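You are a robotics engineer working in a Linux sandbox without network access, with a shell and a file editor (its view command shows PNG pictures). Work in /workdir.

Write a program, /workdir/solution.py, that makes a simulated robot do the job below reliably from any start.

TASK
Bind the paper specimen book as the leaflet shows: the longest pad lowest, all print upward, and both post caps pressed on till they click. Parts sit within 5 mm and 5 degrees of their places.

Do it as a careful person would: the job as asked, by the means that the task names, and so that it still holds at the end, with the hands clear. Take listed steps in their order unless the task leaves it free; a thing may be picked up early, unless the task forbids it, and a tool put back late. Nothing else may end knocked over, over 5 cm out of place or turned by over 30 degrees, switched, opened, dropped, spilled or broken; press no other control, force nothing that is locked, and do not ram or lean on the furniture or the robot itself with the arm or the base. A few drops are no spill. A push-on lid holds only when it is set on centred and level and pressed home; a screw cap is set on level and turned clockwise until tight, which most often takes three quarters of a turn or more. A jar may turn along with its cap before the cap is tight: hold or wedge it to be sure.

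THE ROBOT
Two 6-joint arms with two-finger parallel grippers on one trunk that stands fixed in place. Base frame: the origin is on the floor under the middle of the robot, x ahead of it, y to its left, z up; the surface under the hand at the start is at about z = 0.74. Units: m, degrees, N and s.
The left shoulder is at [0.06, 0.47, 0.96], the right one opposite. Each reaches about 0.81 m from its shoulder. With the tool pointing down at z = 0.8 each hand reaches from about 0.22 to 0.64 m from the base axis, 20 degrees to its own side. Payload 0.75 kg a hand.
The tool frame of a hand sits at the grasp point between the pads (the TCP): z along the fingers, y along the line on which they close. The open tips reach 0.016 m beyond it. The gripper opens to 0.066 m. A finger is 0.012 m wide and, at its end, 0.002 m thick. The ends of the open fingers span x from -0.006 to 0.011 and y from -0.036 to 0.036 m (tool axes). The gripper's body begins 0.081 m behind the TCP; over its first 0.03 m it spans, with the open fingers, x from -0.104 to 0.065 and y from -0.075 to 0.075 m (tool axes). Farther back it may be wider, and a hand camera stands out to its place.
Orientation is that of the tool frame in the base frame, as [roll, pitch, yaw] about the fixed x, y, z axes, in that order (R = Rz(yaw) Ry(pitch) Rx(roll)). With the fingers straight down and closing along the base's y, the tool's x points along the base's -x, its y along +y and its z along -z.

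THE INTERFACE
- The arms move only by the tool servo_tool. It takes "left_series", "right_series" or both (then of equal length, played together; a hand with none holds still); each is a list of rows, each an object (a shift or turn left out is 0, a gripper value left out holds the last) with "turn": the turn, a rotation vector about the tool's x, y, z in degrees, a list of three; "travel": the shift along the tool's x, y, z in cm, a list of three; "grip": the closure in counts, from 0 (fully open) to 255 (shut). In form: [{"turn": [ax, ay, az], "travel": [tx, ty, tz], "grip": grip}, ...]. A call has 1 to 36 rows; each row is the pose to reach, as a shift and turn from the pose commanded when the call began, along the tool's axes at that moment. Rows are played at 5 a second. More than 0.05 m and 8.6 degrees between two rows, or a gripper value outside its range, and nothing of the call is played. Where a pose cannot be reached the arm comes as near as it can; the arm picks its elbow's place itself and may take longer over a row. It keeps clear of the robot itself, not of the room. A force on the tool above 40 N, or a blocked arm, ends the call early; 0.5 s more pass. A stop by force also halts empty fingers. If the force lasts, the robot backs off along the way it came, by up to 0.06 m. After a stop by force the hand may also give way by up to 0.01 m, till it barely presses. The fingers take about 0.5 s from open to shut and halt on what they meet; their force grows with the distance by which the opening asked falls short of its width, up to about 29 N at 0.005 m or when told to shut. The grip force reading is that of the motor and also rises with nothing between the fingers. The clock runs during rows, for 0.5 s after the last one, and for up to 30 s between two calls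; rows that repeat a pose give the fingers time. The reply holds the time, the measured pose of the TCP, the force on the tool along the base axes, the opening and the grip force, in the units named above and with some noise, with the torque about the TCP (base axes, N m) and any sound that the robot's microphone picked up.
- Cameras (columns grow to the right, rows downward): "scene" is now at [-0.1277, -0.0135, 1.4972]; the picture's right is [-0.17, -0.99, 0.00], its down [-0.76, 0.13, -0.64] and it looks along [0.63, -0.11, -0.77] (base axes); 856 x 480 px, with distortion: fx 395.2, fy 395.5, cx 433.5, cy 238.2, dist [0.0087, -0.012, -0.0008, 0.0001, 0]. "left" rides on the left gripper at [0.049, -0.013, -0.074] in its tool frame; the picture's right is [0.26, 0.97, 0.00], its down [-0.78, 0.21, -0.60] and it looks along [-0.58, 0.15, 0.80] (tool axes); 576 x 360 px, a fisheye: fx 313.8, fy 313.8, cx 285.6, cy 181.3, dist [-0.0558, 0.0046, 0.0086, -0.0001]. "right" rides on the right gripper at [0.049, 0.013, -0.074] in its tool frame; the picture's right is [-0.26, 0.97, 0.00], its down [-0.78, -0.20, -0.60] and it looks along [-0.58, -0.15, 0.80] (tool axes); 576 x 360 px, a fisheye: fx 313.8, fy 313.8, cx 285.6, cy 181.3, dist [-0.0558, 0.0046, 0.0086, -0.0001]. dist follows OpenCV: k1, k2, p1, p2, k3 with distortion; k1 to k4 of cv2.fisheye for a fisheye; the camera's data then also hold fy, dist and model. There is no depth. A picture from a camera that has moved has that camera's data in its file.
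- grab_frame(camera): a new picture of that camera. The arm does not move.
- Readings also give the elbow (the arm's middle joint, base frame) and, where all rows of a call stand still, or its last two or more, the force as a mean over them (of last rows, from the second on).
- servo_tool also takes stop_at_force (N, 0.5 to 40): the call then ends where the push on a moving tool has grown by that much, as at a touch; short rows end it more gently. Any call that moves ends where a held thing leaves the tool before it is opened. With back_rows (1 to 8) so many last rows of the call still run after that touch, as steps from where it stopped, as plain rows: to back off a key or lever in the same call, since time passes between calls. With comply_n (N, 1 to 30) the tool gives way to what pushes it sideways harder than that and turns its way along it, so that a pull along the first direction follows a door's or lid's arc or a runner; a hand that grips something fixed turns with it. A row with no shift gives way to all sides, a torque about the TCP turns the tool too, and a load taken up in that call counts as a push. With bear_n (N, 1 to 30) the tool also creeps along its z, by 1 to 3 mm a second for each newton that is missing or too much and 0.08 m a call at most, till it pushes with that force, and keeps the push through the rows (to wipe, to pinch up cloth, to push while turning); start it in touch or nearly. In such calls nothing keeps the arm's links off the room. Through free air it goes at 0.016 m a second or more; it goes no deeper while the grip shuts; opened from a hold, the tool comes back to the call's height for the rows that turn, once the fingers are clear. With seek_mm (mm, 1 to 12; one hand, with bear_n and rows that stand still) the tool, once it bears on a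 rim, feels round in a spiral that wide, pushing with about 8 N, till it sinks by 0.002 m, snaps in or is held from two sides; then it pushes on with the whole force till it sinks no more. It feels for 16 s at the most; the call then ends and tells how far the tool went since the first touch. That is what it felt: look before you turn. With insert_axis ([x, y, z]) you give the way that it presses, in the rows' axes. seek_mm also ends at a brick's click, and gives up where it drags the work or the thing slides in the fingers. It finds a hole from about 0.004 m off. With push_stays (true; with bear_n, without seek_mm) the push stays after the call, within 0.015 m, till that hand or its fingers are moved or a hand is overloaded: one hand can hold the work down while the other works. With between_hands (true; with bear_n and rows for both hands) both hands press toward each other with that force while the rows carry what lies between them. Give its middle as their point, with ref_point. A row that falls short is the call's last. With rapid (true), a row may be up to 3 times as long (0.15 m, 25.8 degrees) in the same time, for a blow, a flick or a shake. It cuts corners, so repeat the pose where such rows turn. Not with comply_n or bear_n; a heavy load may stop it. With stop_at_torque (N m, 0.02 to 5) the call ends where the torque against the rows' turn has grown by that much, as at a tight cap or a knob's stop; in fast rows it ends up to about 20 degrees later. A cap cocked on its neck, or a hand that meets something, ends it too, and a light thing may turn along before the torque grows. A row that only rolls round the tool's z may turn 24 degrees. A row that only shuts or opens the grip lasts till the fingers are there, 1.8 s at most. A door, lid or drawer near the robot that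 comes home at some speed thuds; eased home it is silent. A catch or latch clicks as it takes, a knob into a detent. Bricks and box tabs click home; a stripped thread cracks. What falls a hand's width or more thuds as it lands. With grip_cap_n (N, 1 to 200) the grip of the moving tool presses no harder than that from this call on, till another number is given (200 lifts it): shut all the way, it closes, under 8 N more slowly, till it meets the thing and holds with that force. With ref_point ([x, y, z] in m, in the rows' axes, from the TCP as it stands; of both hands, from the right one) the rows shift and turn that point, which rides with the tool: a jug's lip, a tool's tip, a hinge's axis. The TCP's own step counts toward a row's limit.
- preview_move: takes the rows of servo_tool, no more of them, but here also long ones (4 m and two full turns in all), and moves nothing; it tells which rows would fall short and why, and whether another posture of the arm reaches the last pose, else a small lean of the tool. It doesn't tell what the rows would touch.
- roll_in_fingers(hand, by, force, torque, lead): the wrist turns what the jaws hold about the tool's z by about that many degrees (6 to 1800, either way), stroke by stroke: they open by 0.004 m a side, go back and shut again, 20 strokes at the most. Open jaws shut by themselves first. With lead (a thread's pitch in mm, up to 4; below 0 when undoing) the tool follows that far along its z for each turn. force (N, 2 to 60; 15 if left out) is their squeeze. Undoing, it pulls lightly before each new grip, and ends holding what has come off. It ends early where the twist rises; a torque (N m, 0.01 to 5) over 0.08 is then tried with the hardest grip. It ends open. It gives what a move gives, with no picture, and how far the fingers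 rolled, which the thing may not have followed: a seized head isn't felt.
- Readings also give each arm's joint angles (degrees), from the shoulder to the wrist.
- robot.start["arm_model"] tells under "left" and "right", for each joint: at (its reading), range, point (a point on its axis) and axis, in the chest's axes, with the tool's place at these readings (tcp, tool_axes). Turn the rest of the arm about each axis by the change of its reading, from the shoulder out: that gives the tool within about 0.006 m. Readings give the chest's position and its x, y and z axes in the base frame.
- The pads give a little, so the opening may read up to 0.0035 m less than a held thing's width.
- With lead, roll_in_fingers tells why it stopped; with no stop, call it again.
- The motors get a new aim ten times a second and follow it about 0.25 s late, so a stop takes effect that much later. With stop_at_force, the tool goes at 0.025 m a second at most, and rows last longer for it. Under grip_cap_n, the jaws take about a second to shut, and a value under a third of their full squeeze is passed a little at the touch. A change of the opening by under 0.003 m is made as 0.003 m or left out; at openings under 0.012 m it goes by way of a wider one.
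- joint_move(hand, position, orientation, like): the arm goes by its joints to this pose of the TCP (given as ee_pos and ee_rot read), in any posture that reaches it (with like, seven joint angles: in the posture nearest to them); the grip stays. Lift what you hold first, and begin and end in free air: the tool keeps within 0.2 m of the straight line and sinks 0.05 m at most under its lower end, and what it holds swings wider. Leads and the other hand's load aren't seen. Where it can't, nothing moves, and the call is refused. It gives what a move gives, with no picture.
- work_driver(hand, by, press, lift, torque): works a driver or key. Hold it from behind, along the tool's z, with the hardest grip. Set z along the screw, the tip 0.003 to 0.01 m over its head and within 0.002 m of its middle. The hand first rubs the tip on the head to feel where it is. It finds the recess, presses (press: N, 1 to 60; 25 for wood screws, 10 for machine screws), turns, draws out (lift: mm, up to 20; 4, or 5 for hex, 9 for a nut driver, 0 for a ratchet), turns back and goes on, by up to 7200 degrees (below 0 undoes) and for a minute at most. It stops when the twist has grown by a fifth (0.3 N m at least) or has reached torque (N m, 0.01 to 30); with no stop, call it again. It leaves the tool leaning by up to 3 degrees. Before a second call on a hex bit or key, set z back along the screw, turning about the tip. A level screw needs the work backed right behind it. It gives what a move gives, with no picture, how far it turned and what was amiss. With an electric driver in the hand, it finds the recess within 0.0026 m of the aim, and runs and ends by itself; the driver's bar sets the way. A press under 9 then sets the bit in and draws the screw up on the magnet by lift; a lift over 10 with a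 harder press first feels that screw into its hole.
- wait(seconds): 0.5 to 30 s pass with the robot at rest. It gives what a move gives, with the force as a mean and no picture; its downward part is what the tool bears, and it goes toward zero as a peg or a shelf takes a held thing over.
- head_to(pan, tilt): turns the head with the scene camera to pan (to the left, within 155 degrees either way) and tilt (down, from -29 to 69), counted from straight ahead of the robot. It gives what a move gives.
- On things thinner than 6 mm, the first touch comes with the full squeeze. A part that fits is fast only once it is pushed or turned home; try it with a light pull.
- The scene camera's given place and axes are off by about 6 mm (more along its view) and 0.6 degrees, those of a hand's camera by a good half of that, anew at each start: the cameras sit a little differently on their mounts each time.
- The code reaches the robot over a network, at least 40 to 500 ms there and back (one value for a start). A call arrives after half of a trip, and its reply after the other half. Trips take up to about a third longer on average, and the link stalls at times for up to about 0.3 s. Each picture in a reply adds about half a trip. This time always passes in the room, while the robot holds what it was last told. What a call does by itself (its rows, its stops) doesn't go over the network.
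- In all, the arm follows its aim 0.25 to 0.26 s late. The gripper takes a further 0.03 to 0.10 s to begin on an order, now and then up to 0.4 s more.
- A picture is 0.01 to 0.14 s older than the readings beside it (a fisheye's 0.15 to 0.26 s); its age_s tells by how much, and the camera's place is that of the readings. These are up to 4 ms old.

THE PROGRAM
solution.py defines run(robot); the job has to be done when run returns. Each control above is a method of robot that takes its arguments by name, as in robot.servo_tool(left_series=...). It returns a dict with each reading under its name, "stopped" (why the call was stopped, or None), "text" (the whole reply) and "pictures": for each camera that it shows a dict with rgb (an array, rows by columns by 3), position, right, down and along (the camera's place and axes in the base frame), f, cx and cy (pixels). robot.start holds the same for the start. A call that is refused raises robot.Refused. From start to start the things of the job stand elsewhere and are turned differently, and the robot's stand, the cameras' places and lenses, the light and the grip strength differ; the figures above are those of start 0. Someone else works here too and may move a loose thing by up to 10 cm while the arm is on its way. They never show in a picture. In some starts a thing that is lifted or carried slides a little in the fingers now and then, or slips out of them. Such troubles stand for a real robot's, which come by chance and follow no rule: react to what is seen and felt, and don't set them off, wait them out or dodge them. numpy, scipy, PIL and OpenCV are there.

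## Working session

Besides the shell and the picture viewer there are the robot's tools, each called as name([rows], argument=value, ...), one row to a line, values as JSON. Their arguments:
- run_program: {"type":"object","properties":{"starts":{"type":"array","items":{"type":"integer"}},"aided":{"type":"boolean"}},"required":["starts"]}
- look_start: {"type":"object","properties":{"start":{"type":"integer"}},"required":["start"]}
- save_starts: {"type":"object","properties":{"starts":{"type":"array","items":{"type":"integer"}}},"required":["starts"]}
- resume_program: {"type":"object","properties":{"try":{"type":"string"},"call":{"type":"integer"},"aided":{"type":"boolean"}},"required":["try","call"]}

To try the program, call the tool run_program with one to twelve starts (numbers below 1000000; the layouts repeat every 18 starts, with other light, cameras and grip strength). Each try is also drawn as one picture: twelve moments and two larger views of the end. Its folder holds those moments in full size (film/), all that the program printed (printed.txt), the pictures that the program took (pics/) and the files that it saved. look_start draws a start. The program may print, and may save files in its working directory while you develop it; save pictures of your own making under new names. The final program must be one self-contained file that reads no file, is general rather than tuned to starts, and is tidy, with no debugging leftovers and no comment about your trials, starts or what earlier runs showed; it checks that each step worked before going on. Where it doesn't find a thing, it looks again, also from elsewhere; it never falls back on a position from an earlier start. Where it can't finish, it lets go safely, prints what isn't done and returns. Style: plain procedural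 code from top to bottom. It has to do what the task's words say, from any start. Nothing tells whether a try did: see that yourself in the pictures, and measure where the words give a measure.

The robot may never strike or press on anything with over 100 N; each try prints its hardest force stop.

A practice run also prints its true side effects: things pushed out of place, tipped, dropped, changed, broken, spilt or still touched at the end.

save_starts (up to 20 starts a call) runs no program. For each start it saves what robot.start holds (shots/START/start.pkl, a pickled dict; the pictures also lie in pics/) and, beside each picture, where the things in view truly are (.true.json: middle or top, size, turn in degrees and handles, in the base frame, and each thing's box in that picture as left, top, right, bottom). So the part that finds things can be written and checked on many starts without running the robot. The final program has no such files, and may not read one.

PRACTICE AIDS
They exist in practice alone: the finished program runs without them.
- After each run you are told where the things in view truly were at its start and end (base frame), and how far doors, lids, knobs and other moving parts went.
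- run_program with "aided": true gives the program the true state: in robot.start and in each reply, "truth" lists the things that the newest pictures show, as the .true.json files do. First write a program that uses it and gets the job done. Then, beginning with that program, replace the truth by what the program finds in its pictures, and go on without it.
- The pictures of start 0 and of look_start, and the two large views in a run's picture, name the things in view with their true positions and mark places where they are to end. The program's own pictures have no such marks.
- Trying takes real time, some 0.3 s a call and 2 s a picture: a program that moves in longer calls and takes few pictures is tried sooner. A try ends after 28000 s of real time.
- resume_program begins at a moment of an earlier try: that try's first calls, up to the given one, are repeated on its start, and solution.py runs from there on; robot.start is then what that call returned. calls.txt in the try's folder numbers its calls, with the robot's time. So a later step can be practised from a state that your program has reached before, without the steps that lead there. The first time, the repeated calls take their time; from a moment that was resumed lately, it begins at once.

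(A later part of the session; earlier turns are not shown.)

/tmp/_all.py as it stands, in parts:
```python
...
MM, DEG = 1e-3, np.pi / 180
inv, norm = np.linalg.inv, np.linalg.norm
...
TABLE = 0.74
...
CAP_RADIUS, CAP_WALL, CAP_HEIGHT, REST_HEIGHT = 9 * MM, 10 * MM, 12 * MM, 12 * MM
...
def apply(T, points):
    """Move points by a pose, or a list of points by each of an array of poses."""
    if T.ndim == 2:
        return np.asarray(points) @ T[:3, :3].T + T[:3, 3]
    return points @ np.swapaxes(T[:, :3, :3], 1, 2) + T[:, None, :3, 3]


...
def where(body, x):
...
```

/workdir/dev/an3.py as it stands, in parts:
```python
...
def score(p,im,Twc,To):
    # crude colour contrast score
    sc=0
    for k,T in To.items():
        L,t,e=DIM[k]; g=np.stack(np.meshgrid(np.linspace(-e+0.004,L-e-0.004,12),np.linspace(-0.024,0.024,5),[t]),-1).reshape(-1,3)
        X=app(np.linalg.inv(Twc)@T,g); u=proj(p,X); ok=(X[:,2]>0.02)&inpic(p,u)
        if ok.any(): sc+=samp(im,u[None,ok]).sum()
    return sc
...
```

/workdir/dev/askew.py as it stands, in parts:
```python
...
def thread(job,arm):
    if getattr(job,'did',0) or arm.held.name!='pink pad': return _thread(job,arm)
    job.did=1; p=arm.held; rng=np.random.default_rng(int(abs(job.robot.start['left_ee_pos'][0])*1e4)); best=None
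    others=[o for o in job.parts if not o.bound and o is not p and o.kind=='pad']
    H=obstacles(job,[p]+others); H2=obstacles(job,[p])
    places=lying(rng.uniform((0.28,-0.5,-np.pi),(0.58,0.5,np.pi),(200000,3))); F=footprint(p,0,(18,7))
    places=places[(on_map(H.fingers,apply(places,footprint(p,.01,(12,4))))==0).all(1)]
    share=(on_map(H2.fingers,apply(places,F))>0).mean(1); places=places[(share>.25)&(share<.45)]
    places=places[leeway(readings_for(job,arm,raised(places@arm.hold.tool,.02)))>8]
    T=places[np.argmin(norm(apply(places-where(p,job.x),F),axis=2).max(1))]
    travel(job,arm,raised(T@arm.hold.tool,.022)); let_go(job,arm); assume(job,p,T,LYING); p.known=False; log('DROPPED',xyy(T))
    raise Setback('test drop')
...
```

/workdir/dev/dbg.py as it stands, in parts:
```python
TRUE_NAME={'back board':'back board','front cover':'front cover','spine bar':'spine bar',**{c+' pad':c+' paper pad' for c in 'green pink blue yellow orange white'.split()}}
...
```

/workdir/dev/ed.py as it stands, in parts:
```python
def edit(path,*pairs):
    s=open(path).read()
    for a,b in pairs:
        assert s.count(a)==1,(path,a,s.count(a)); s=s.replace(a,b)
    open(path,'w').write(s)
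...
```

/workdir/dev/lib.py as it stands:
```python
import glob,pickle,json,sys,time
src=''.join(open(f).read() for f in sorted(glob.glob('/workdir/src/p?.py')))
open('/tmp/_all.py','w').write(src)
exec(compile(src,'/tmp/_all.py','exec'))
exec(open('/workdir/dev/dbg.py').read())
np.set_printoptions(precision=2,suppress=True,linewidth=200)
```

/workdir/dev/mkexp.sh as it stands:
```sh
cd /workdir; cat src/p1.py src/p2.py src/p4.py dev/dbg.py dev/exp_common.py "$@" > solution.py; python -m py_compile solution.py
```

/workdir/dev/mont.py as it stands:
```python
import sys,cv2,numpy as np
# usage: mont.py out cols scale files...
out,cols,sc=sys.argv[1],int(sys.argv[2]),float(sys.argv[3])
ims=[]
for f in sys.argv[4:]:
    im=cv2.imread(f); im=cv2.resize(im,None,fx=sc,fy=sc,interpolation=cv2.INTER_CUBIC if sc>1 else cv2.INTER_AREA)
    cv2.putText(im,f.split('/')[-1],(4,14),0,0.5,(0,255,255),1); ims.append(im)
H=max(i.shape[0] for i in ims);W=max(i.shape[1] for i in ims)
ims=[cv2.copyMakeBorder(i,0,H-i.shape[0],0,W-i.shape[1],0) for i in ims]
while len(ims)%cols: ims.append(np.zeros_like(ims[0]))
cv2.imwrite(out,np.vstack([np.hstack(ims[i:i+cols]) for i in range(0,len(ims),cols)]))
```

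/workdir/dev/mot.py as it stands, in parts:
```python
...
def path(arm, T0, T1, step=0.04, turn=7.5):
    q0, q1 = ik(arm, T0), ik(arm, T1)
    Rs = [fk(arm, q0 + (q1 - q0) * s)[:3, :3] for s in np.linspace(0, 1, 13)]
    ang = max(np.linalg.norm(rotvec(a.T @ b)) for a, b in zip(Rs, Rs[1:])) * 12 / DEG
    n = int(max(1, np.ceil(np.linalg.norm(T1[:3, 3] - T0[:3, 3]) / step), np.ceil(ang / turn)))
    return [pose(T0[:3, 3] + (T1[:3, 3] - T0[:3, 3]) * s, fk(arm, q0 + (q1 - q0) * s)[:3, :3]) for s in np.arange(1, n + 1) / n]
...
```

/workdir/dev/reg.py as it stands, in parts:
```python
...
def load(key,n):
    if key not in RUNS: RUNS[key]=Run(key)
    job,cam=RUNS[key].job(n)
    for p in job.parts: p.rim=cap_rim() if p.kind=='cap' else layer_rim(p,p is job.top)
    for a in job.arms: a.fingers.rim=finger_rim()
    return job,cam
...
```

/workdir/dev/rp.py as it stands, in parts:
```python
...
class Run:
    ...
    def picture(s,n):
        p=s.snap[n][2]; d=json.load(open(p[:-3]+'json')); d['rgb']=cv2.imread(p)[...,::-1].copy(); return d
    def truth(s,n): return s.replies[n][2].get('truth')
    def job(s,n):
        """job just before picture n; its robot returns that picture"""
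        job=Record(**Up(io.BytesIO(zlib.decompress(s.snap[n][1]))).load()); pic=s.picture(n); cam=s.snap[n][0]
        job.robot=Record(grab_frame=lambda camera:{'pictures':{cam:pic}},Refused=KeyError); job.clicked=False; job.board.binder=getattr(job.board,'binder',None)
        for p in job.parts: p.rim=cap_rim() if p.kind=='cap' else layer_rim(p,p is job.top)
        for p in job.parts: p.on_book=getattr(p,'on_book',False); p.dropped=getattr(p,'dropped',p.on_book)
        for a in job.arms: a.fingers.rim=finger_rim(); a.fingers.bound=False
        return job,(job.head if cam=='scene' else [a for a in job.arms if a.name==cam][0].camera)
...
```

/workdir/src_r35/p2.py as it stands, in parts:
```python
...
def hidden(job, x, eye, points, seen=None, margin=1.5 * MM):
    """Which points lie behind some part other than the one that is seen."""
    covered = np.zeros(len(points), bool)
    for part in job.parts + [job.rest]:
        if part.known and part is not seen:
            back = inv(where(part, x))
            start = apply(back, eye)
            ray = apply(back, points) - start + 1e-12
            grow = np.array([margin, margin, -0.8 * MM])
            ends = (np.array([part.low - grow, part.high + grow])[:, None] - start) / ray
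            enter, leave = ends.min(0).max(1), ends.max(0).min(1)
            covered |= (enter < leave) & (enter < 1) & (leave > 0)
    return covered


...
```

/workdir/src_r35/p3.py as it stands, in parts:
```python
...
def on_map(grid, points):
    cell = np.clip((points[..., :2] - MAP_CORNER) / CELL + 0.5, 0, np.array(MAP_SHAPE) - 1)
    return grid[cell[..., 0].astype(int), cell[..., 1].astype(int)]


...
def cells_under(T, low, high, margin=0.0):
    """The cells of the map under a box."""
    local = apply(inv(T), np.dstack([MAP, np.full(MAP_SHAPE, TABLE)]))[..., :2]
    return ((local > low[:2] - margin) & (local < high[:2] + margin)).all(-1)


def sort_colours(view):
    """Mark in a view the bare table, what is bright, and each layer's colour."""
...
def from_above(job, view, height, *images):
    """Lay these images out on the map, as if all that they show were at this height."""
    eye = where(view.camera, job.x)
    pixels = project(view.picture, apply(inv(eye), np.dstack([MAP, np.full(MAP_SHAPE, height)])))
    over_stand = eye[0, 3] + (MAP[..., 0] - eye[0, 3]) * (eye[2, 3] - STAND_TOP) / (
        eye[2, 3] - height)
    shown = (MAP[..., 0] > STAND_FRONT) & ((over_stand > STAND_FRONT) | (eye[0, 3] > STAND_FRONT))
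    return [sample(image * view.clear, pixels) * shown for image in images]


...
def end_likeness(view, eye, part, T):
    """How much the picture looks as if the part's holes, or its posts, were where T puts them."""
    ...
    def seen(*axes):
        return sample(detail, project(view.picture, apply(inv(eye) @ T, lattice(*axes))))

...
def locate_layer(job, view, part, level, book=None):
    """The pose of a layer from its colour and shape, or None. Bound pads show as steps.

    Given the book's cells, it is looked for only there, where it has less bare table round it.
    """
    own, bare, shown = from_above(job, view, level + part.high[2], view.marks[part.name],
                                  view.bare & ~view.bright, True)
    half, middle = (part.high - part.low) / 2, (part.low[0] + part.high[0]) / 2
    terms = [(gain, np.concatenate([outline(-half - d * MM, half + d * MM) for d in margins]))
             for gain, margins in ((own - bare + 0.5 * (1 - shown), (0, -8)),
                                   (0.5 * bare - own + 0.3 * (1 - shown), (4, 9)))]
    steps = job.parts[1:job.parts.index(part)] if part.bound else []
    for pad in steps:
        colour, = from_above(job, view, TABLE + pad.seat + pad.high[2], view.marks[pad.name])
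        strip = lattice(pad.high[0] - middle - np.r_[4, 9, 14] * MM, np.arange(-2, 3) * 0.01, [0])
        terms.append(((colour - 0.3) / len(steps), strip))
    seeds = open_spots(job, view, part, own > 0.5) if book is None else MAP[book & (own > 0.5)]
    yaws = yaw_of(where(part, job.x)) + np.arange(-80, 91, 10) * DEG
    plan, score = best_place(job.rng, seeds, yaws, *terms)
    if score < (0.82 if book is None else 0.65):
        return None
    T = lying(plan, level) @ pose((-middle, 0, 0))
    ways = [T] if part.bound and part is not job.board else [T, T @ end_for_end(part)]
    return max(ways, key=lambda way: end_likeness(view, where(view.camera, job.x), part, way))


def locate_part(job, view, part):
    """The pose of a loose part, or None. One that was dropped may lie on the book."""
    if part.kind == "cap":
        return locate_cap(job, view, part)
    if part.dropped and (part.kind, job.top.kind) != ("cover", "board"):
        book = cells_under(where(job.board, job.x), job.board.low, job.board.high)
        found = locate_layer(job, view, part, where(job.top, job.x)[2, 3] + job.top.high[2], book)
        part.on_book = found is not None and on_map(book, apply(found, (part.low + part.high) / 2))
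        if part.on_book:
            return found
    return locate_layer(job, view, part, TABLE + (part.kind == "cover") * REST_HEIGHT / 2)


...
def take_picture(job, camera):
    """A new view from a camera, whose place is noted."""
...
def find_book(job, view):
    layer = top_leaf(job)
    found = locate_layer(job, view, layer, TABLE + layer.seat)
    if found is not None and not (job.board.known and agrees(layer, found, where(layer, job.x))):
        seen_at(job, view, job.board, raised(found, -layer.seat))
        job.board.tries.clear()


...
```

View /tmp/m.png

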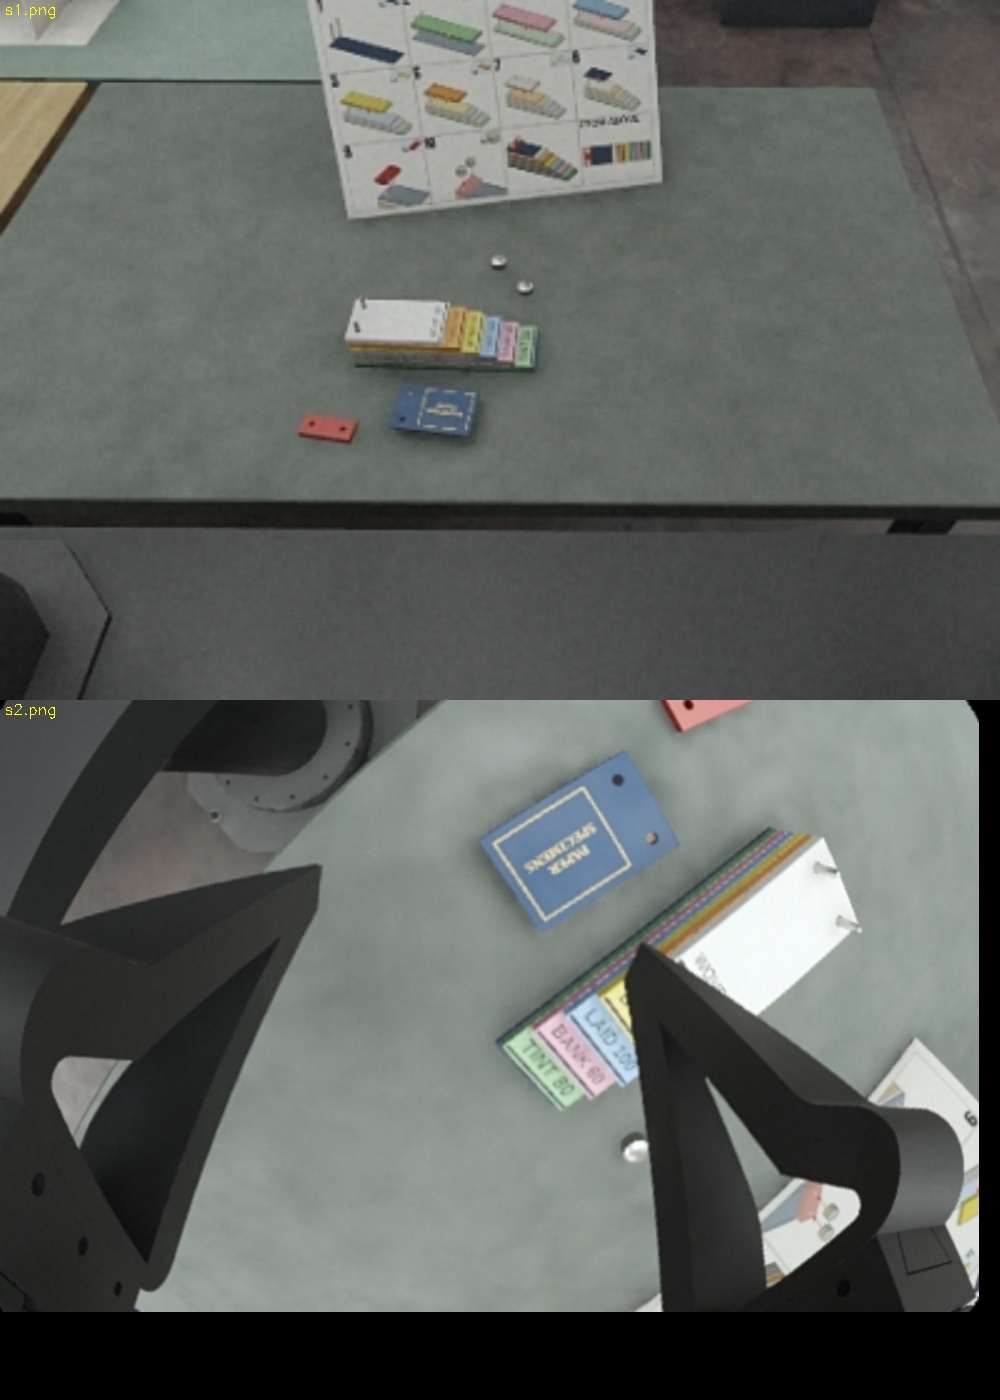

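```bash
cd /workdir && export OMP_NUM_THREADS=1 OPENBLAS_NUM_THREADS=1 && cat dev/ed.py && cat > /tmp/e.py <<'EOF'
exec(open('/workdir/dev/ed.py').read())
edit('src/p2.py',('''    """Which points lie behind some part other than the one that is seen."""
    covered = np.zeros(len(points), bool)
    for part in job.parts + [job.rest]:
''','''    """Which points lie behind some part other than the one that is seen, or its rest."""
    covered = np.zeros(len(points), bool)
    for part in job.parts + [job.rest] * (seen is None or seen.kind != "cover"):
'''))
edit('src/p3.py',('''    """The pose of a layer from its colour and shape, or None. Bound pads show as steps.
''','''    """The pose of a layer from its colour and shape, or None, and a score. Bound pads are steps.
'''),('''    if score < (0.82 if book is None else 0.65):
        return None
''','''    if score < (0.82 if book is None else 0.65):
        return None, score
'''),('''    return max(ways, key=lambda way: end_likeness(view, where(view.camera, job.x), part, way))
''','''    eye = where(view.camera, job.x)
    return max(ways, key=lambda way: end_likeness(view, eye, part, way)), score
'''),('''    if part.dropped and (part.kind, job.top.kind) != ("cover", "board"):
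        book = cells_under(where(job.board, job.x), job.board.low, job.board.high)
        found = locate_layer(job, view, part, where(job.top, job.x)[2, 3] + job.top.high[2], book)
        part.on_book = found is not None and on_map(book, apply(found, (part.low + part.high) / 2))
        if part.on_book:
            return found
    return locate_layer(job, view, part, TABLE + (part.kind == "cover") * REST_HEIGHT / 2)
''','''    found, score = locate_layer(job, view, part, TABLE + (part.kind == "cover") * REST_HEIGHT / 2)
    if part.dropped and (part.kind, job.top.kind) != ("cover", "board"):
        book = cells_under(where(job.board, job.x), job.board.low, job.board.high)
        level = where(job.top, job.x)[2, 3] + job.top.high[2]
        above, merit = locate_layer(job, view, part, level, book)
        part.on_book = (above is not None and merit > score - 0.15
                        and on_map(book, apply(above, (part.low + part.high) / 2)))
        if part.on_book:
            return above
    return found
'''),('''    found = locate_layer(job, view, layer, TABLE + layer.seat)
''','''    found, _ = locate_layer(job, view, layer, TABLE + layer.seat)
'''))
EOF
python /tmp/e.py; cat > dev/onbook.py <<'EOF'
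exec(open('/workdir/dev/rp.py').read())
from multiprocessing import Pool
def one(d):
    out=[]
    k=os.path.basename(d); k=f"{int(k[:3])}:{k.split('start')[1]}"
    if 'left the tool' not in open(d+'/log.txt').read() and 'recover' not in open(d+'/log.txt').read(): return out
    try: r=Run(k)
    except Exception as e: return [f'{k} ERR {e}']
    cnt=0
    log=open(d+'/log.txt').read()
    for n in sorted(r.snap):
        if r.snap[n][0]!='scene' and os.path.exists(d+f'/d{n:03d}.jpg'): continue
        try: job,cam=r.job(n)
        except Exception as e: return out+[f'{k} ERR {e}']
        ps=[p for p in job.parts if p.dropped and not p.bound and p.kind!='cap' and p.parent is None]
        if not ps or cnt>5: continue
        cnt+=1
        try:
            view=take_picture(job,cam); sort_colours(view)
            for p in ps:
                p.known=False
                f,s=locate_layer(job,view,p,TABLE+(p.kind=='cover')*.006)
                book=cells_under(where(job.board,job.x),job.board.low,job.board.high)
                a,m=locate_layer(job,view,p,where(job.top,job.x)[2,3]+job.top.high[2],book)
                mid=(p.low+p.high)/2
                t=[t for t in (r.truth(n) if n in r.replies else None) or [] if t['name']==TRUE_NAME[p.name]]
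                e=lambda T: '   -' if T is None or not t else f"{norm((apply(T,mid)-t[0]['centre'])[:2])/MM:4.0f}"
                out.append(f"{k:8s} {n:4d} {r.snap[n][0]:5s} {p.name:11s} top={job.top.name[:6]:6s} z={t[0]['centre'][2] if t else 0:.3f} tilt={t[0]['tilt'] if t else -1:3} table {s:.2f} e{e(f)} book {m:.2f} e{e(a)} in={a is not None and bool(on_map(book,apply(a,mid)))}")
        except Exception as e: out.append(f'{k} {n} ERR {e!r}'); break
    return out
ds=[os.path.dirname(p) for p in sorted(glob.glob('/workdir/runs/*/snap.pkl')) if int(p.split('/')[-2][:3])>=22]
with Pool(os.cpu_count()) as P:
    for o in P.imap(one,ds):
        for l in o: print(l,flush=True)
EOF
nproc; timeout 560 python dev/onbook.py > /tmp/ob.txt; wc -l /tmp/ob.txt; awk '{print}' /tmp/ob.txt | cut -c1-130 | head -120
```

```text
def edit(path,*pairs):
    s=open(path).read()
    for a,b in pairs:
        assert s.count(a)==1,(path,a,s.count(a)); s=s.replace(a,b)
    open(path,'w').write(s)
def between(path,a,b,new):
    s=open(path).read(); i=s.index(a); j=s.index(b,i) if b else len(s); open(path,'w').write(s[:i]+new+s[j:])
1
88 /tmp/ob.txt
27:10      71 scene pink pad    top=green  z=0.756 tilt=  0 table 0.32 e   - book 1.05 e   4 in=True
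27:10     136 scene blue pad    top=pink p z=0.764 tilt=  0 table 1.14 e  12 book 1.10 e   4 in=True
27:10     203 scene orange pad  top=yellow z=0.798 tilt= 10 table 0.54 e   - book 0.94 e  13 in=True
27:10     288 scene front cover top=white  z=0.793 tilt=  0 table 0.65 e   - book 0.81 e   4 in=True
27:10     332 scene spine bar   top=front  z=0.799 tilt=  0 table 0.00 e   - book 1.04 e   6 in=True
27:11      91 scene pink pad    top=green  z=0.756 tilt=  0 table 0.31 e   - book 1.11 e   5 in=True
27:11     180 scene yellow pad  top=blue p z=0.797 tilt=  8 table 0.55 e   - book 0.95 e  25 in=True
27:11     223 scene orange pad  top=yellow z=0.780 tilt=  0 table 0.58 e   - book 0.84 e   4 in=True
27:11     315 scene front cover top=white  z=0.793 tilt=  0 table 0.61 e   - book 0.75 e   7 in=True
27:12      43 scene green pad   top=back b z=0.748 tilt=  0 table 1.08 e  13 book 1.13 e  11 in=True
27:12      90 scene pink pad    top=green  z=0.756 tilt=  0 table 0.24 e   - book 1.13 e  10 in=True
27:12     100 scene pink pad    top=green  z=0.756 tilt=  0 table 1.12 e  18 book 1.12 e  10 in=True
27:12     117 scene pink pad    top=green  z=0.744 tilt=  0 table 1.27 e   9 book 0.00 e   - in=False
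27:12     166 scene blue pad    top=pink p z=0.744 tilt=  0 table 1.22 e  11 book 0.00 e   - in=False
27:12     204 scene blue pad    top=pink p z=0.764 tilt=  0 table 0.22 e   - book 1.04 e  11 in=True
27:13     149 scene blue pad    top=pink p z=0.788 tilt= 17 table 0.93 e  45 book 0.92 e  23 in=True
27:13     198 scene yellow pad  top=blue p z=0.797 tilt=  6 table 0.53 e   - book 1.11 e  23 in=True
27:13     317 scene front cover top=white  z=0.793 tilt=  0 table 0.00 e   - book 0.97 e   2 in=True
27:13     366 scene spine bar   top=front  z=0.799 tilt=  0 table 0.42 e   - book 1.14 e   1 in=True
27:8       45 scene green pad   top=back b z=0.748 tilt=  0 table 0.39 e   - book 1.07 e   6 in=True
27:8       92 scene pink pad    top=green  z=0.756 tilt=  0 table 0.20 e   - book 1.10 e   6 in=True
27:8      100 scene pink pad    top=green  z=0.756 tilt=  0 table 0.25 e   - book 1.12 e   6 in=True
27:8      244 scene orange pad  top=yellow z=0.797 tilt= 16 table 0.67 e   - book 0.80 e  22 in=True
27:8      247 left  orange pad  top=yellow z=0.797 tilt= 16 table 0.83 e 665 book 0.87 e  25 in=True
27:9      126 scene blue pad    top=pink p z=0.764 tilt=  0 table 0.32 e   - book 1.14 e   5 in=True
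27:9      134 scene blue pad    top=pink p z=0.764 tilt=  0 table 0.50 e   - book 1.15 e   4 in=True
27:9      178 scene yellow pad  top=blue p z=0.772 tilt=  0 table 0.56 e   - book 1.16 e   4 in=True
27:9      186 scene yellow pad  top=blue p z=0.772 tilt=  0 table 0.58 e   - book 1.17 e   5 in=True
27:9      286 scene front cover top=white  z=0.793 tilt=  0 table 0.32 e   - book 0.80 e   9 in=True
28:14      54 scene pink pad    top=back b z=0.744 tilt=  0 table 1.09 e  13 book 0.00 e   - in=False
30:18      44 scene green pad   top=back b z=0.748 tilt=  0 table 0.35 e   - book 1.02 e   6 in=True
30:18      52 scene green pad   top=back b z=0.748 tilt=  0 table 0.35 e   - book 1.03 e   5 in=True
30:18     289 scene white pad   top=orange z=0.801 tilt= 14 table 0.59 e   - book 1.00 e  11 in=True
30:18     338 scene front cover top=white  z=0.793 tilt=  0 table 0.07 e   - book 0.94 e   5 in=True
30:18     400 scene spine bar   top=front  z=0.806 tilt= 39 table 0.89 e  55 book 1.07 e   3 in=True
30:18     410 scene spine bar   top=front  z=0.806 tilt= 39 table 0.85 e  50 book 1.05 e   3 in=True
30:19      79 scene green pad   top=back b z=0.748 tilt=  0 table 0.42 e   - book 1.00 e   8 in=True
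30:19      87 scene green pad   top=back b z=0.748 tilt=  0 table 0.42 e   - book 0.99 e   8 in=True
30:19     136 scene pink pad    top=green  z=0.756 tilt=  0 table 0.36 e   - book 1.08 e   5 in=True
30:19     144 scene pink pad    top=green  z=0.756 tilt=  0 table 0.45 e   - book 1.09 e   4 in=True
30:19     220 scene blue pad    top=pink p z=0.764 tilt=  0 table 0.19 e   - book 1.02 e   5 in=True
30:19     228 scene blue pad    top=pink p z=0.764 tilt=  0 table 0.16 e   - book 1.02 e   9 in=True
30:21      43 scene green pad   top=back b z=0.748 tilt=  0 table 0.47 e   - book 1.04 e   2 in=True
30:21      51 scene green pad   top=back b z=0.748 tilt=  0 table 0.48 e   - book 1.03 e   2 in=True
30:21      69 scene green pad   top=back b z=0.744 tilt=  0 table 1.08 e   8 book 0.00 e   - in=False
30:21      79 scene green pad   top=back b z=0.744 tilt=  0 table 1.10 e   7 book 0.00 e   - in=False
30:21     170 scene blue pad    top=pink p z=0.764 tilt=  0 table 0.19 e   - book 1.08 e   6 in=True
30:21     276 scene white pad   top=orange z=0.799 tilt= 11 table 0.70 e   - book 0.99 e  14 in=True
30:23      95 scene pink pad    top=green  z=0.756 tilt=  0 table 0.35 e   - book 1.14 e   5 in=True
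30:23     105 scene pink pad    top=green  z=0.756 tilt=  0 table 0.39 e   - book 1.10 e   5 in=True
30:23     123 scene pink pad    top=green  z=0.744 tilt=  0 table 1.23 e   5 book 0.00 e   - in=False
30:23     131 scene pink pad    top=green  z=0.744 tilt=  0 table 1.22 e   5 book 0.00 e   - in=False
30:23     180 scene blue pad    top=pink p z=0.764 tilt=  0 table 0.26 e   - book 1.12 e   6 in=True
30:23     293 scene orange pad  top=yellow z=0.780 tilt=  0 table 0.67 e   - book 0.95 e   4 in=True
30:25      77 scene green pad   top=back b z=0.748 tilt=  0 table 0.43 e   - book 1.03 e   1 in=True
30:25      85 scene green pad   top=back b z=0.748 tilt=  0 table 0.44 e   - book 1.03 e   1 in=True
30:25     315 scene front cover top=white  z=0.793 tilt=  0 table 0.00 e   - book 0.84 e   2 in=True
30:25     362 scene spine bar   top=front  z=0.814 tilt=  0 table 0.60 e   - book 1.16 e  12 in=True
30:25     380 scene spine bar   top=front  z=0.744 tilt=  0 table 1.29 e   5 book 0.00 e   - in=False
30:26      42 scene green pad   top=back b z=0.748 tilt=  0 table 0.37 e   - book 1.09 e   5 in=True
30:26      87 scene pink pad    top=green  z=0.756 tilt=  0 table 1.12 e   4 book 1.10 e   5 in=True
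30:26     137 scene blue pad    top=pink p z=0.764 tilt=  0 table 0.15 e   - book 1.11 e   5 in=True
30:26     145 scene blue pad    top=pink p z=0.764 tilt=  0 table 0.95 e  13 book 1.11 e   5 in=True
30:26     153 scene blue pad    top=pink p z=0.764 tilt=  0 table 1.12 e  13 book 1.11 e   4 in=True
30:26     310 scene front cover top=white  z=0.793 tilt=  0 table 0.19 e   - book 1.00 e   5 in=True
32:201    192 scene white pad   top=orange z=0.744 tilt=  0 table 1.17 e   2 book 0.23 e   - in=False
33:3       38 scene green pad   top=back b z=0.744 tilt=  0 table 1.15 e   7 book 0.00 e   - in=False
34:140     77 scene green pad   top=back b z=0.744 tilt=  0 table 1.10 e  11 book 0.00 e   - in=False
34:140     96 scene green pad   top=back b z=0.744 tilt=  0 table 1.08 e   9 book 0.00 e   - in=False
34:142    264 scene orange pad  top=yellow z=0.744 tilt=  0 table 1.27 e  23 book 0.24 e   - in=False
34:142    283 scene orange pad  top=yellow z=0.744 tilt=  0 table 1.19 e  15 book 0.22 e   - in=False
34:149     88 scene pink pad    top=green  z=0.744 tilt=  0 table 1.20 e   3 book 0.00 e   - in=False
35:153    121 scene blue pad    top=pink p z=0.744 tilt=  0 table 1.20 e   4 book 0.00 e   - in=False
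35:153    137 scene blue pad    top=pink p z=0.744 tilt=  0 table 1.22 e   3 book 0.00 e   - in=False
35:154    122 scene blue pad    top=pink p z=0.744 tilt=  0 table 1.17 e   1 book 0.00 e   - in=False
35:154    271 scene front cover top=white  z=0.753 tilt=  0 table 1.17 e   2 book 0.29 e   - in=False
35:154    274 left  front cover top=white  z=0.753 tilt=  0 table 1.45 e   1 book 0.72 e 110 in=True
35:154    283 scene front cover top=white  z=0.753 tilt=  0 table 1.17 e   3 book 0.28 e   - in=False
35:154    286 left  front cover top=white  z=0.753 tilt=  0 table 1.45 e   2 book 0.78 e  84 in=True
35:154    295 scene front cover top=white  z=0.753 tilt=  0 table 1.18 e   2 book 0.28 e   - in=False
35:159    194 scene yellow pad  top=blue p z=0.744 tilt=  0 table 1.31 e   4 book 0.00 e   - in=False
35:159    211 scene yellow pad  top=blue p z=0.744 tilt=  0 table 1.27 e   2 book 0.00 e   - in=False
35:162     51 scene green pad   top=back b z=0.744 tilt=  0 table 1.08 e   2 book 0.00 e   - in=False
35:162    328 scene spine bar   top=front  z=0.799 tilt=180 table 0.00 e   - book 1.18 e   2 in=True
35:166    146 scene blue pad    top=pink p z=0.744 tilt=  0 table 1.06 e   8 book 0.00 e   - in=False
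35:166    165 scene blue pad    top=pink p z=0.744 tilt=  0 table 1.07 e   7 book 0.00 e   - in=False
35:166    183 scene blue pad    top=pink p z=0.744 tilt=  0 table 1.05 e  10 book 0.00 e   - in=False
35:166    202 scene blue pad    top=pink p z=0.744 tilt=  0 table 1.05 e   4 book 0.00 e   - in=False
```

```bash
cd /workdir && awk '{n=substr($0,2,3)+0; if(n>=305 && n<=365) print}' runs/035_start162/log.txt | cut -c1-200 | head -90; ls runs/035_start162; cat runs/035_start162/printed.txt
```

```text
[305  670.2]    look *front:9/6/9/9/. white:./9/././. yello:-- spine:9/./9/9/. blue:./9/3/./.  err[ 0.8 -3.  -0.5] yaw-1 ttilt1
[305  670.2]         held [-4.7 -0.1  2.5  0.3  0.6  0.3] in book [-0.4  0.9 67.1  0.9  0.9  0.7]
[306  672.7]    set_opening right 0.066
[307  674.6]      opening 0.066 0.0
[309  676.4]    look finge:9/./././. *front:9/9/9/9/9 white:9/9/9/./.  err[ 0.2 -3.3  0.4] yaw-0 ttilt0
[310  681.0]  survey
[311  681.0]    found back[ 1.5 -2.5  0.4] yaw-0 spine[ 0.1 -2.8 -0.2] yaw180 first[-4.6  1.8  0. ] yaw61 secon[-5.3  0.8  0. ] yaw13
[311  681.0]  plan_step
[311  681.0]    PLAN spine bar right ('bind', 0, 0, 0) None
[311  681.0]  take right spine bar ('bind', 0, 0, 0)
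[311  681.0]    reach_for right spine bar ('bind', 0, 0, 0)
[314  687.5]      look finge:9/./././. *spine:9/9/9/9/. front:9/9/9/9/9 white:6/9/9/./. orang:-- yello:--  err[ 0.1 -2.7 -0.3] yaw180 ttilt0
[316  689.8]      look finge:9/./././. *spine:9/9/9/9/. front:9/7/9/9/8 white:8/9/9/./. yello:9/9/././. orang:--  err[ 0.1 -2.6 -0.4] yaw180 ttilt0
[317  693.0]    land right (0.358,-0.233,0.7571,-137) [0.01 0.   0.02] 0.0015 0.0
[319  696.7]      landed [ 0.2 -0.6 -0. ] rot [ 0.1  0.4 -0.3] F [2.6, 1.8, -1.6]
[319  696.7]    set_opening right 0
[320  698.6]      opening 0.0554 33.0
[321  700.5]  thread right
[322  704.9]    TEXT stopped in row 16 (right hand): the held thing left the tool; the commanded pose is now the measured one
[322  704.9]    SETBACK the right arm was stopped: stopped in row 16 (right hand): the held thing left the tool; the commanded pose is now the measured one
[322  704.9]  recover left
[322  704.9]  recover right
[322  704.9]    set_opening right 0.066
[323  707.0]      opening 0.066 0.0
[323  707.0]    set_opening right 0.066
[324  708.6]      opening 0.066 0.2
[327  716.2]  survey
[328  716.2]    found back[ 1.7 -2.4  0.5] yaw-0 spine[ 0.2 -1.  -0. ] yaw3 first[-4.5  1.8  0. ] yaw61 secon[-5.2  0.8  0. ] yaw13
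[328  716.2]  plan_step
[328  716.2]    PLAN spine bar right ('bind', 0, 0, 0) None
[328  716.2]  take right spine bar ('bind', 0, 0, 0)
[328  716.2]    reach_for right spine bar ('bind', 0, 0, 0)
[331  722.7]      look finge:9/./././. *spine:9/9/9/9/. front:9/./9/9/9  err[ 0.8 -2.6 -0.1] yaw-0 ttilt180
[333  725.0]      look finge:9/./././. *spine:9/9/9/9/. front:9/./9/7/7  err[ 0.8 -2.7 -0.1] yaw-0 ttilt180
[334  728.0]    land right (0.431,-0.167,0.8141,-90) [0.01 0.   0.02] 0.0015 0.0
[335  729.9]      landed [ 0.  -1.5  0.6] rot [-0.2  0.2 -0. ] F [-3.8, -5.0, -2.5]
[335  729.9]    set_opening right 0
[336  731.7]      opening 0.0554 33.3
[337  733.6]  thread right
[339  735.6]    look *spine:./9/9/9/. *front:9/9/9/9/8  err[ 1.1 -2.2  0.1] yaw-0 ttilt180  err[ 0.3 -2.8  0.5] yaw-1 ttilt0
[339  735.6]         held [ 1.7 -0.3 -3.8  0.1  1.   0.3] in book [14.9  1.7 91.6  0.2  0.7  0.4]
[339  735.6]    come_down right (0.434,-0.207,0.8304,-89)
[341  738.8]    look *spine:./9/9/9/. front:9/8/9/./. white:9/9/9/./. blue:./9/5/./. yello:./9/0/./.  err[ 0.8 -2.4 -0.1] yaw-1 ttilt178
[341  738.8]         held [ 1.7 -0.3 -3.8  0.1  1.1  0.3] in book [ 1.9 -0.6 74.3 -0.3 -0.1 -0.4]
[341  738.8]    land right (0.434,-0.207,0.8304,-89) [ 0.   -0.    0.02] 0.0004 0.0045
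[348  752.4]      landed [-1.6 -1.  -2.8] rot [-0.7  0.5  0.4] F [-6.6, -3.7, -0.5]
[349  752.4]    look *spine:./9/9/9/. front:-- white:9/9/9/./. orang:./9/2/./. yello:./9/1/./.  err[ 1.  -2.  -0.4] yaw-1 ttilt179
[349  752.4]         held [ 1.7 -0.3 -3.8  0.1  1.   0.3] in book [-0.4  1.  67.   0.9  0.4 -0.2]
[350  754.7]    set_opening right 0.066
[351  756.5]      opening 0.066 0.1
[353  758.4]    look finge:9/./././. *spine:9/9/9/9/. front:9/./9/./. white:9/9/9/./. blue:-- yello:./9/4/./.  err[ 0.2 -3.1  0. ] yaw-1 ttilt180
[354  763.1]  survey
[355  763.1]    found back[ 1.4 -3.2  0.6] yaw-0 first[-4.4  1.8  0. ] yaw61 secon[-5.2  0.8  0. ] yaw13
[355  763.1]  plan_step
[355  763.1]    PLAN first cap right ('bind', 0, 0, 0) None
[355  763.1]  view_book right
[358  769.4]    look finge:9/./././. *front:9/./9/./. spine:9/9/9/9/. white:9/9/9/./. orang:./8/4/./.  err[ 0.6 -2.6  0.4] yaw-0 ttilt0
[358  769.4]  take right first cap ('bind', 0, 0, 0)
[358  769.4]    reach_for right first cap ('bind', 0, 0, 0)
[360  774.3]      look finge:9/./././. *first:8/./././.  err[-3.5 -1.1 -0. ] yaw61 ttilt0
[362  776.6]      look finge:9/./././. *first:7/./././.  err[-3.3 -1.2 -0. ] yaw61 ttilt0
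[363  779.6]    land right (0.425,-0.447,0.7590,177) [0.01 0.   0.02] 0.0015 0.01
calls.txt
d004.jpg
d008.jpg
d010.jpg
d012.jpg
d014.jpg
d018.jpg
d020.jpg
d022.jpg
d025.jpg
d030.jpg
d033.jpg
d036.jpg
d038.jpg
d051.jpg
d054.jpg
d056.jpg
d064.jpg
d066.jpg
d077.jpg
d081.jpg
d083.jpg
d086.jpg
d088.jpg
d102.jpg
d105.jpg
d107.jpg
d115.jpg
d117.jpg
d124.jpg
d128.jpg
d130.jpg
d133.jpg
d135.jpg
d147.jpg
d150.jpg
d152.jpg
d159.jpg
d161.jpg
d166.jpg
d170.jpg
d172.jpg
d175.jpg
d177.jpg
d189.jpg
d192.jpg
d194.jpg
d202.jpg
d204.jpg
d207.jpg
d211.jpg
d213.jpg
d217.jpg
d219.jpg
d234.jpg
d237.jpg
d239.jpg
d246.jpg
d248.jpg
d252.jpg
d256.jpg
d258.jpg
d261.jpg
d263.jpg
d270.jpg
d272.jpg
d278.jpg
d282.jpg
d284.jpg
d288.jpg
d290.jpg
d297.jpg
d299.jpg
d305.jpg
d309.jpg
d311.jpg
d314.jpg
d316.jpg
d328.jpg
d331.jpg
d333.jpg
d339.jpg
d341.jpg
d349.jpg
d353.jpg
d355.jpg
d358.jpg
d360.jpg
d362.jpg
d371.jpg
d373.jpg
d378.jpg
d387.jpg
d390.jpg
d393.jpg
d395.jpg
d406.jpg
d408.jpg
d412.jpg
film
film.png
log.txt
pics
printed.txt
replies.pkl
snap.pkl
solution.py
Setback: the back board is not where it was
Setback: the right arm was stopped: stopped in row 8 (right hand): the held thing left the tool; the commanded pose is now the measured one
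Setback: the right arm was stopped: stopped in row 16 (right hand): the held thing left the tool; the commanded pose is now the measured one
The book is bound.
```

```bash
cd /workdir && python dev/mont.py /tmp/m.png 2 1 runs/035_start162/pics/$(ls runs/035_start162/pics | grep -E "^0*316_" | grep png | head -1) runs/035_start162/d333.jpg 2>&1 | tail -1; python - <<'EOF'
exec(open('/workdir/dev/rp.py').read())
r=Run('35:162')
a=[cv2.resize(r.picture(n)['rgb'][60:300,130:450,::-1],None,fx=2,fy=2,interpolation=cv2.INTER_CUBIC) for n in (316,333)]
cv2.imwrite('/tmp/m.png',np.hstack(a))
print([t for t in r.truth(333) if 'bar' in t['name']])
EOF
```

```text
[{'name': 'spine bar', 'centre': [0.43, -0.169, 0.799], 'size': [0.024, 0.056, 0.008], 'yaw': 90.0, 'tilt': 180, 'foot_top_z': [0.795, 0.803]}]
```

View /tmp/m.png

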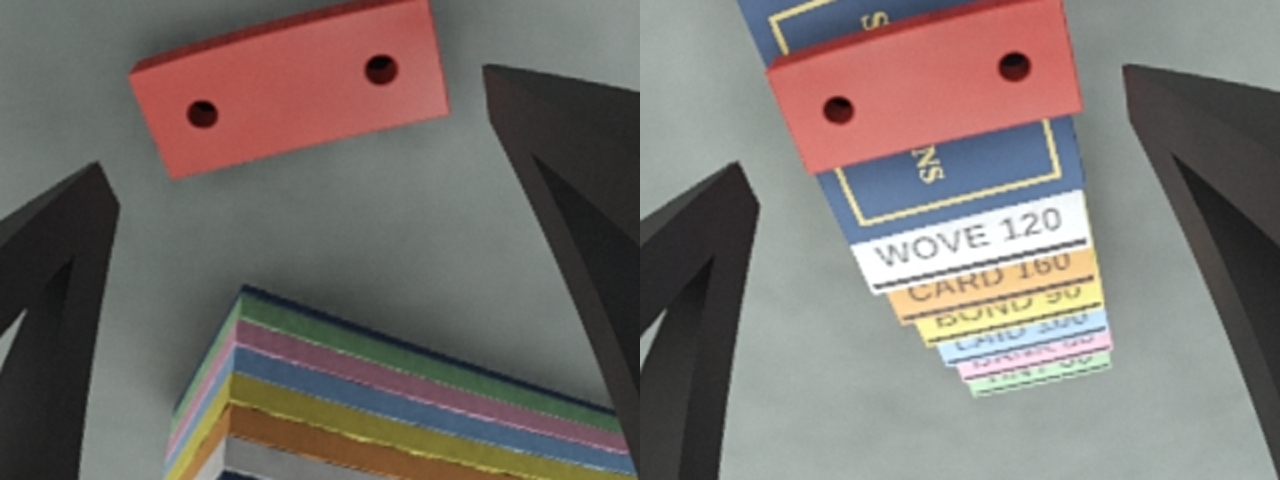

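```bash
cd /workdir && grep -c " search " runs/03[345]*/log.txt | grep -v ":0"; grep -h "Setback" runs/03[1345]*/printed.txt | sed 's/stopped in row [0-9]* //' | cut -c1-90 | sort | uniq -c | sort -rn; python - <<'EOF'
import glob,json,collections
c=collections.Counter()
for f in glob.glob('/workdir/shots/*/pics/*scene*.true.json'):
    d=json.load(open(f)); d=d if isinstance(d,list) else d.get('things',d)
    for t in d: c[t['name'],t.get('tilt')]+=1
print(c)
EOF
grep -n -B22 -A6 "SETBACK the fingers missed" runs/035_start155/log.txt | cut -c1-200
```

```text
runs/034_start144/log.txt:1
runs/035_start154/log.txt:18
     21 Setback: no arm gets at the first cap
     18 Setback: the front cover is not where it was
     10 Setback: the left arm was stopped: (left hand): the held thing left the tool; the commande
      7 Setback: the right arm was stopped: (right hand): the held thing left the tool; the comman
      5 Setback: the spine bar is not where it was
      5 Setback: the pink pad is not where it was
      4 Setback: the orange pad is not where it was
      2 Setback: the white pad is not where it was
      2 Setback: the blue pad lies the other way round
      2 Setback: the blue pad is not where it was
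      1 Setback: the yellow pad is not where it was
      1 Setback: the orange pad lies the other way round
      1 Setback: the left arm does not follow its aim
      1 Setback: the green pad lies the other way round
      1 Setback: the fingers missed the second cap
      1 Setback: the back board is not where it was
Counter({('post cap', 0): 72, ('back board', 0): 36, ('green paper pad', 0): 36, ('pink paper pad', 0): 36, ('blue paper pad', 0): 36, ('yellow paper pad', 0): 36, ('orange paper pad', 0): 36, ('white paper pad', 0): 36, ('front cover', 0): 36, ('spine bar', 0): 36, ('specimen book leaflet', 0): 14, ('cover rest', 0): 1})
312-[319  761.9]    set_opening left 0.03
313-[320  765.0]      opening 0.0295 0.1
314-[321  767.3]    set_opening left 0.066
315-[322  769.5]      opening 0.0658 0.0
316-[323  774.0]  survey
317-[324  774.0]    found back[-1.2  1.4  0.2] yaw1 secon[-7.5  1.6  0. ] yaw-57
318-[324  774.0]  plan_step
319-[324  774.0]    PLAN second cap left ('bind', 0, 60, 0) None
320-[324  774.0]  view_book left
321-[327  781.2]    look finge:9/./././. *front:9/./9/./. spine:9/9/9/9/. white:8/9/9/./. orang:./9/5/./.  err[-2.2  4.1  0.1] yaw0 ttilt0
322-[327  781.2]  take left second cap ('bind', 0, 60, 0)
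323-[327  781.2]    reach_for left second cap ('bind', 0, 60, 0)
324-[330  790.9]      look finge:9/./././. *secon:9/./././. spine:9/8/9/./. white:6/./9/./. front:9/./9/./. orang:--  err[-1.6  1.  -0. ] yaw-57 ttilt0
325-[332  794.0]      look finge:8/./././. *secon:8/./././. yello:9/./9/./. white:4/./9/./. orang:9/./9/./. blue:9/./././.  err[-1.6  1.1 -0. ] yaw-59 ttilt0
326-[333  797.8]        . 10 (0.409,0.087,0.7522,-122) F [-10.4, 12.3, 11.3] op 0.0651 
327-[333  797.8]    land left (0.410,0.094,0.7590,-122) [0.01 0.   0.02] 0.0015 0.01
328-[334  799.9]        . 6 (0.410,0.087,0.7517,-121) F [-0.3, -0.5, 13.1] op 0.0649 
329-[335  802.0]        . 6 (0.411,0.086,0.7516,-121) F [1.8, -0.6, 12.6] op 0.0649 
330-[335  802.0]      landed [ 4.1 -4.3  8.6] rot [ 0.5  0.1 -0.3] F [1.8, -0.6, 12.6]
331-[335  802.0]    set_opening left 0
332-[336  804.4]        . 5 (0.413,0.084,0.7440,-121) F [2.8, -3.0, 12.6] op 0.0 
333-[336  804.4]      opening 0.0 17.5
334:[336  804.4]    SETBACK the fingers missed the second cap
335-[336  804.4]  recover left
336-[336  804.4]    set_opening left 0.066
337-[337  807.5]      opening 0.0656 0.1
338-[339  811.3]  recover right
339-[340  818.6]  survey
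340-[341  818.6]    found back[ 5.7 -3.8 -0. ] yaw5 secon[-11.   9.  -0.] yaw-57
```

```bash
cd /workdir && grep -n -B14 -A22 "SETBACK the left arm does not follow" runs/035_start160/log.txt | cut -c1-200; grep -h "look_around" runs/035*/log.txt | awk '{print $NF}' | sort | uniq -c
```

```text
173-[200  459.1]    look *yello:9/9/7/9/. blue:9/9/././. white:9/./9/./.  err[ 7.4 -6.8 -0.1] yaw-1 ttilt0
174-[200  459.1]         held [-5.8 -0.  -1.  -0.4 -0.6 -0.8] in book [ 0.3 -0.9 66.3 -0.1  0.  -0.6]
175-[201  462.4]    set_opening right 0.066
176-[202  464.2]      opening 0.0659 0.1
177-[204  466.6]    look finge:9/./././. *yello:9/9/6/9/9 white:9/./9/./.  err[ 6.6 -6.3  0.2] yaw-1 ttilt0
178-[205  473.4]  survey
179-[206  473.4]    found back[ 6.5 -6.8  0.6] yaw-1 orang[10.4 -0.7 -0. ] yaw2 white[ 8.3 -8.7 -0.5] yaw-1 front[12.2 -2.4  0.4] yaw-1 spine[10.  -5.1 -0.1] yaw-1 first[ 4.3 -4.4  0. ] yaw-133 secon[
180-[206  473.4]  plan_step
181-[206  473.4]    PLAN orange pad left ('carry', 0.05, 180, -35) (0.390,-0.081,0.7400,-76)
182-[206  473.4]  take left orange pad ('carry', 0.05, 180, -35)
183-[206  473.4]    reach_for left orange pad ('carry', 0.05, 180, -35)
184-[210  486.4]      look finge:9/./././. *orang:9/9/9/9/.  err[ 6.4 -3.8  0. ] yaw-1 ttilt0
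185-[212  488.4]      look finge:9/./././. *orang:9/9/9/9/.  err[ 5.8 -3.8  0. ] yaw-1 ttilt0
186-[213  491.2]    land left (0.389,0.326,0.7549,17) [0.01 0.   0.02] 0.0015 0.0
187:[213  491.2]      SETBACK the left arm does not follow its aim
188-[213  491.2]  recover left
189-[213  491.2]    set_opening left 0.066
190-[214  492.8]      opening 0.0659 0.2
191-[216  496.0]  recover right
192-[218  504.7]  survey
193-[219  504.7]    found back[ 6.3 -6.   0.6] yaw-1 orang[ 5.8 -3.8  0. ] yaw-1 white[ 7.8 -7.7 -0.5] yaw-1 front[11.  -1.8  0.4] yaw-1 spine[ 9.2 -4.6 -0.1] yaw-1 first[ 3.6 -3.6  0. ] yaw-133 secon
194-[219  504.7]  plan_step
195-[219  504.7]    PLAN orange pad left ('carry', 0.05, 0, -35) (0.395,-0.184,0.7400,103)
196-[219  504.7]  take left orange pad ('carry', 0.05, 0, -35)
197-[219  504.7]    reach_for left orange pad ('carry', 0.05, 0, -35)
198-[222  512.5]      look finge:9/./././. *orang:9/9/9/9/.  err[ 5.5 -1.2  0.1] yaw-0 ttilt0
199-[224  514.5]      look finge:9/./././. *orang:9/./9/9/.  err[ 4.6 -0.9  0.1] yaw-0 ttilt0
200-[225  517.3]    land left (0.413,0.337,0.7550,-162) [0.01 0.   0.02] 0.0015 0.0
201-[227  520.9]      landed [2.  0.8 0.5] rot [-0.1 -0.3  0.1] F [2.5, -0.5, -1.7]
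202-[227  520.9]    set_opening left 0
203-[228  522.7]      opening 0.0548 28.2
204-[229  524.5]  put_down left (0.395,-0.184,0.7400,103)
205-[231  533.9]    land left (0.380,-0.120,0.7555,-78) [0.01 0.   0.02] 0.003 0.002
206-[233  537.5]      landed [-1.7  0.3  3.1] rot [-0.5 -0.4  0.6] F [-4.6, 6.7, 2.2]
207-[233  537.5]    set_opening left 0.066
208-[234  539.3]      opening 0.0659 0.0
209-[237  551.0]  survey
      1 2
     11 3
     45 4
```

```bash
cd /workdir && python - <<'EOF'
exec(open('/workdir/dev/rp.py').read())
r=Run('35:155')
cv2.imwrite('/tmp/a.png',r.picture(324)['rgb'][150:400,250:550,::-1].repeat(2,0).repeat(2,1))
for n in (330,332,341): print(n,[(t['name'],t['centre'],t['yaw']) for t in r.truth(n) if t['name'] in('post cap','back board')])
r=Run('35:160')
for n in range(208,216):
    name,k,rep=r.replies[n]; print(n,name,rep.get('left_ee_pos'),rep.get('left_ee_rot'),rep.get('left_joint angles'),rep.get('left_contact_force'),rep['text'][:200].split('\n')[0])
EOF
python dev/mont.py /tmp/m.png 2 0.8 /tmp/a.png runs/035_start155/d330.jpg runs/035_start155/d332.jpg runs/035_start160/d212.jpg
```

```text
330 [('back board', [0.477, 0.164, 0.775], -95.0), ('post cap', [0.468, 0.255, 0.81], -60.0), ('post cap', [0.409, 0.089, 0.746], 57.0)]
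332 [('back board', [0.477, 0.164, 0.775], -95.0), ('post cap', [0.468, 0.255, 0.81], -60.0), ('post cap', [0.409, 0.089, 0.746], 57.0)]
341 [('back board', [0.47, 0.17, 0.775], -99.0), ('post cap', [0.467, 0.261, 0.81], -64.0), ('post cap', [0.419, 0.081, 0.746], 55.0)]
208 servo_tool [0.3777, 0.3496, 0.86] [176.3, -36.3, 35.9] [39.9, 5.8, 0.0, 134.9, -58.0, 41.2, -59.6] [0.8, 0.9, 5.2] clock: 484.6
209 servo_tool [0.3858, 0.3304, 0.8276] [-178.4, -35.6, 17.3] [39.7, 11.6, 0.0, 135.6, -68.9, 32.6, -62.7] [1.5, -1.9, 5.3] clock: 486.4
210 grab_frame None None None None taken
211 servo_tool [0.3858, 0.32, 0.7804] [-179.0, -36.0, 14.1] [40.5, 21.0, 0.0, 136.1, -88.5, 29.3, -42.6] [0.3, -1.4, 4.9] clock: 488.4
212 grab_frame None None None None taken
213 servo_tool [0.3862, 0.3215, 0.7621] [-179.5, -36.3, 15.0] [40.5, 25.0, 0.0, 135.9, -95.6, 29.7, -34.0] [-5.1, 4.0, 6.4] clock: 491.2
214 servo_tool [0.3862, 0.3215, 0.7621] [-179.5, -36.3, 15.0] [40.5, 25.0, 0.0, 135.9, -95.6, 29.7, -34.0] [-5.1, 4.5, 6.3] clock: 492.8
215 servo_tool [0.3855, 0.3254, 0.82] [-178.7, -36.3, 14.8] [40.2, 12.9, 0.0, 136.5, -74.9, 31.1, -57.9] [5.3, -7.3, -8.6] clock: 495.2
```

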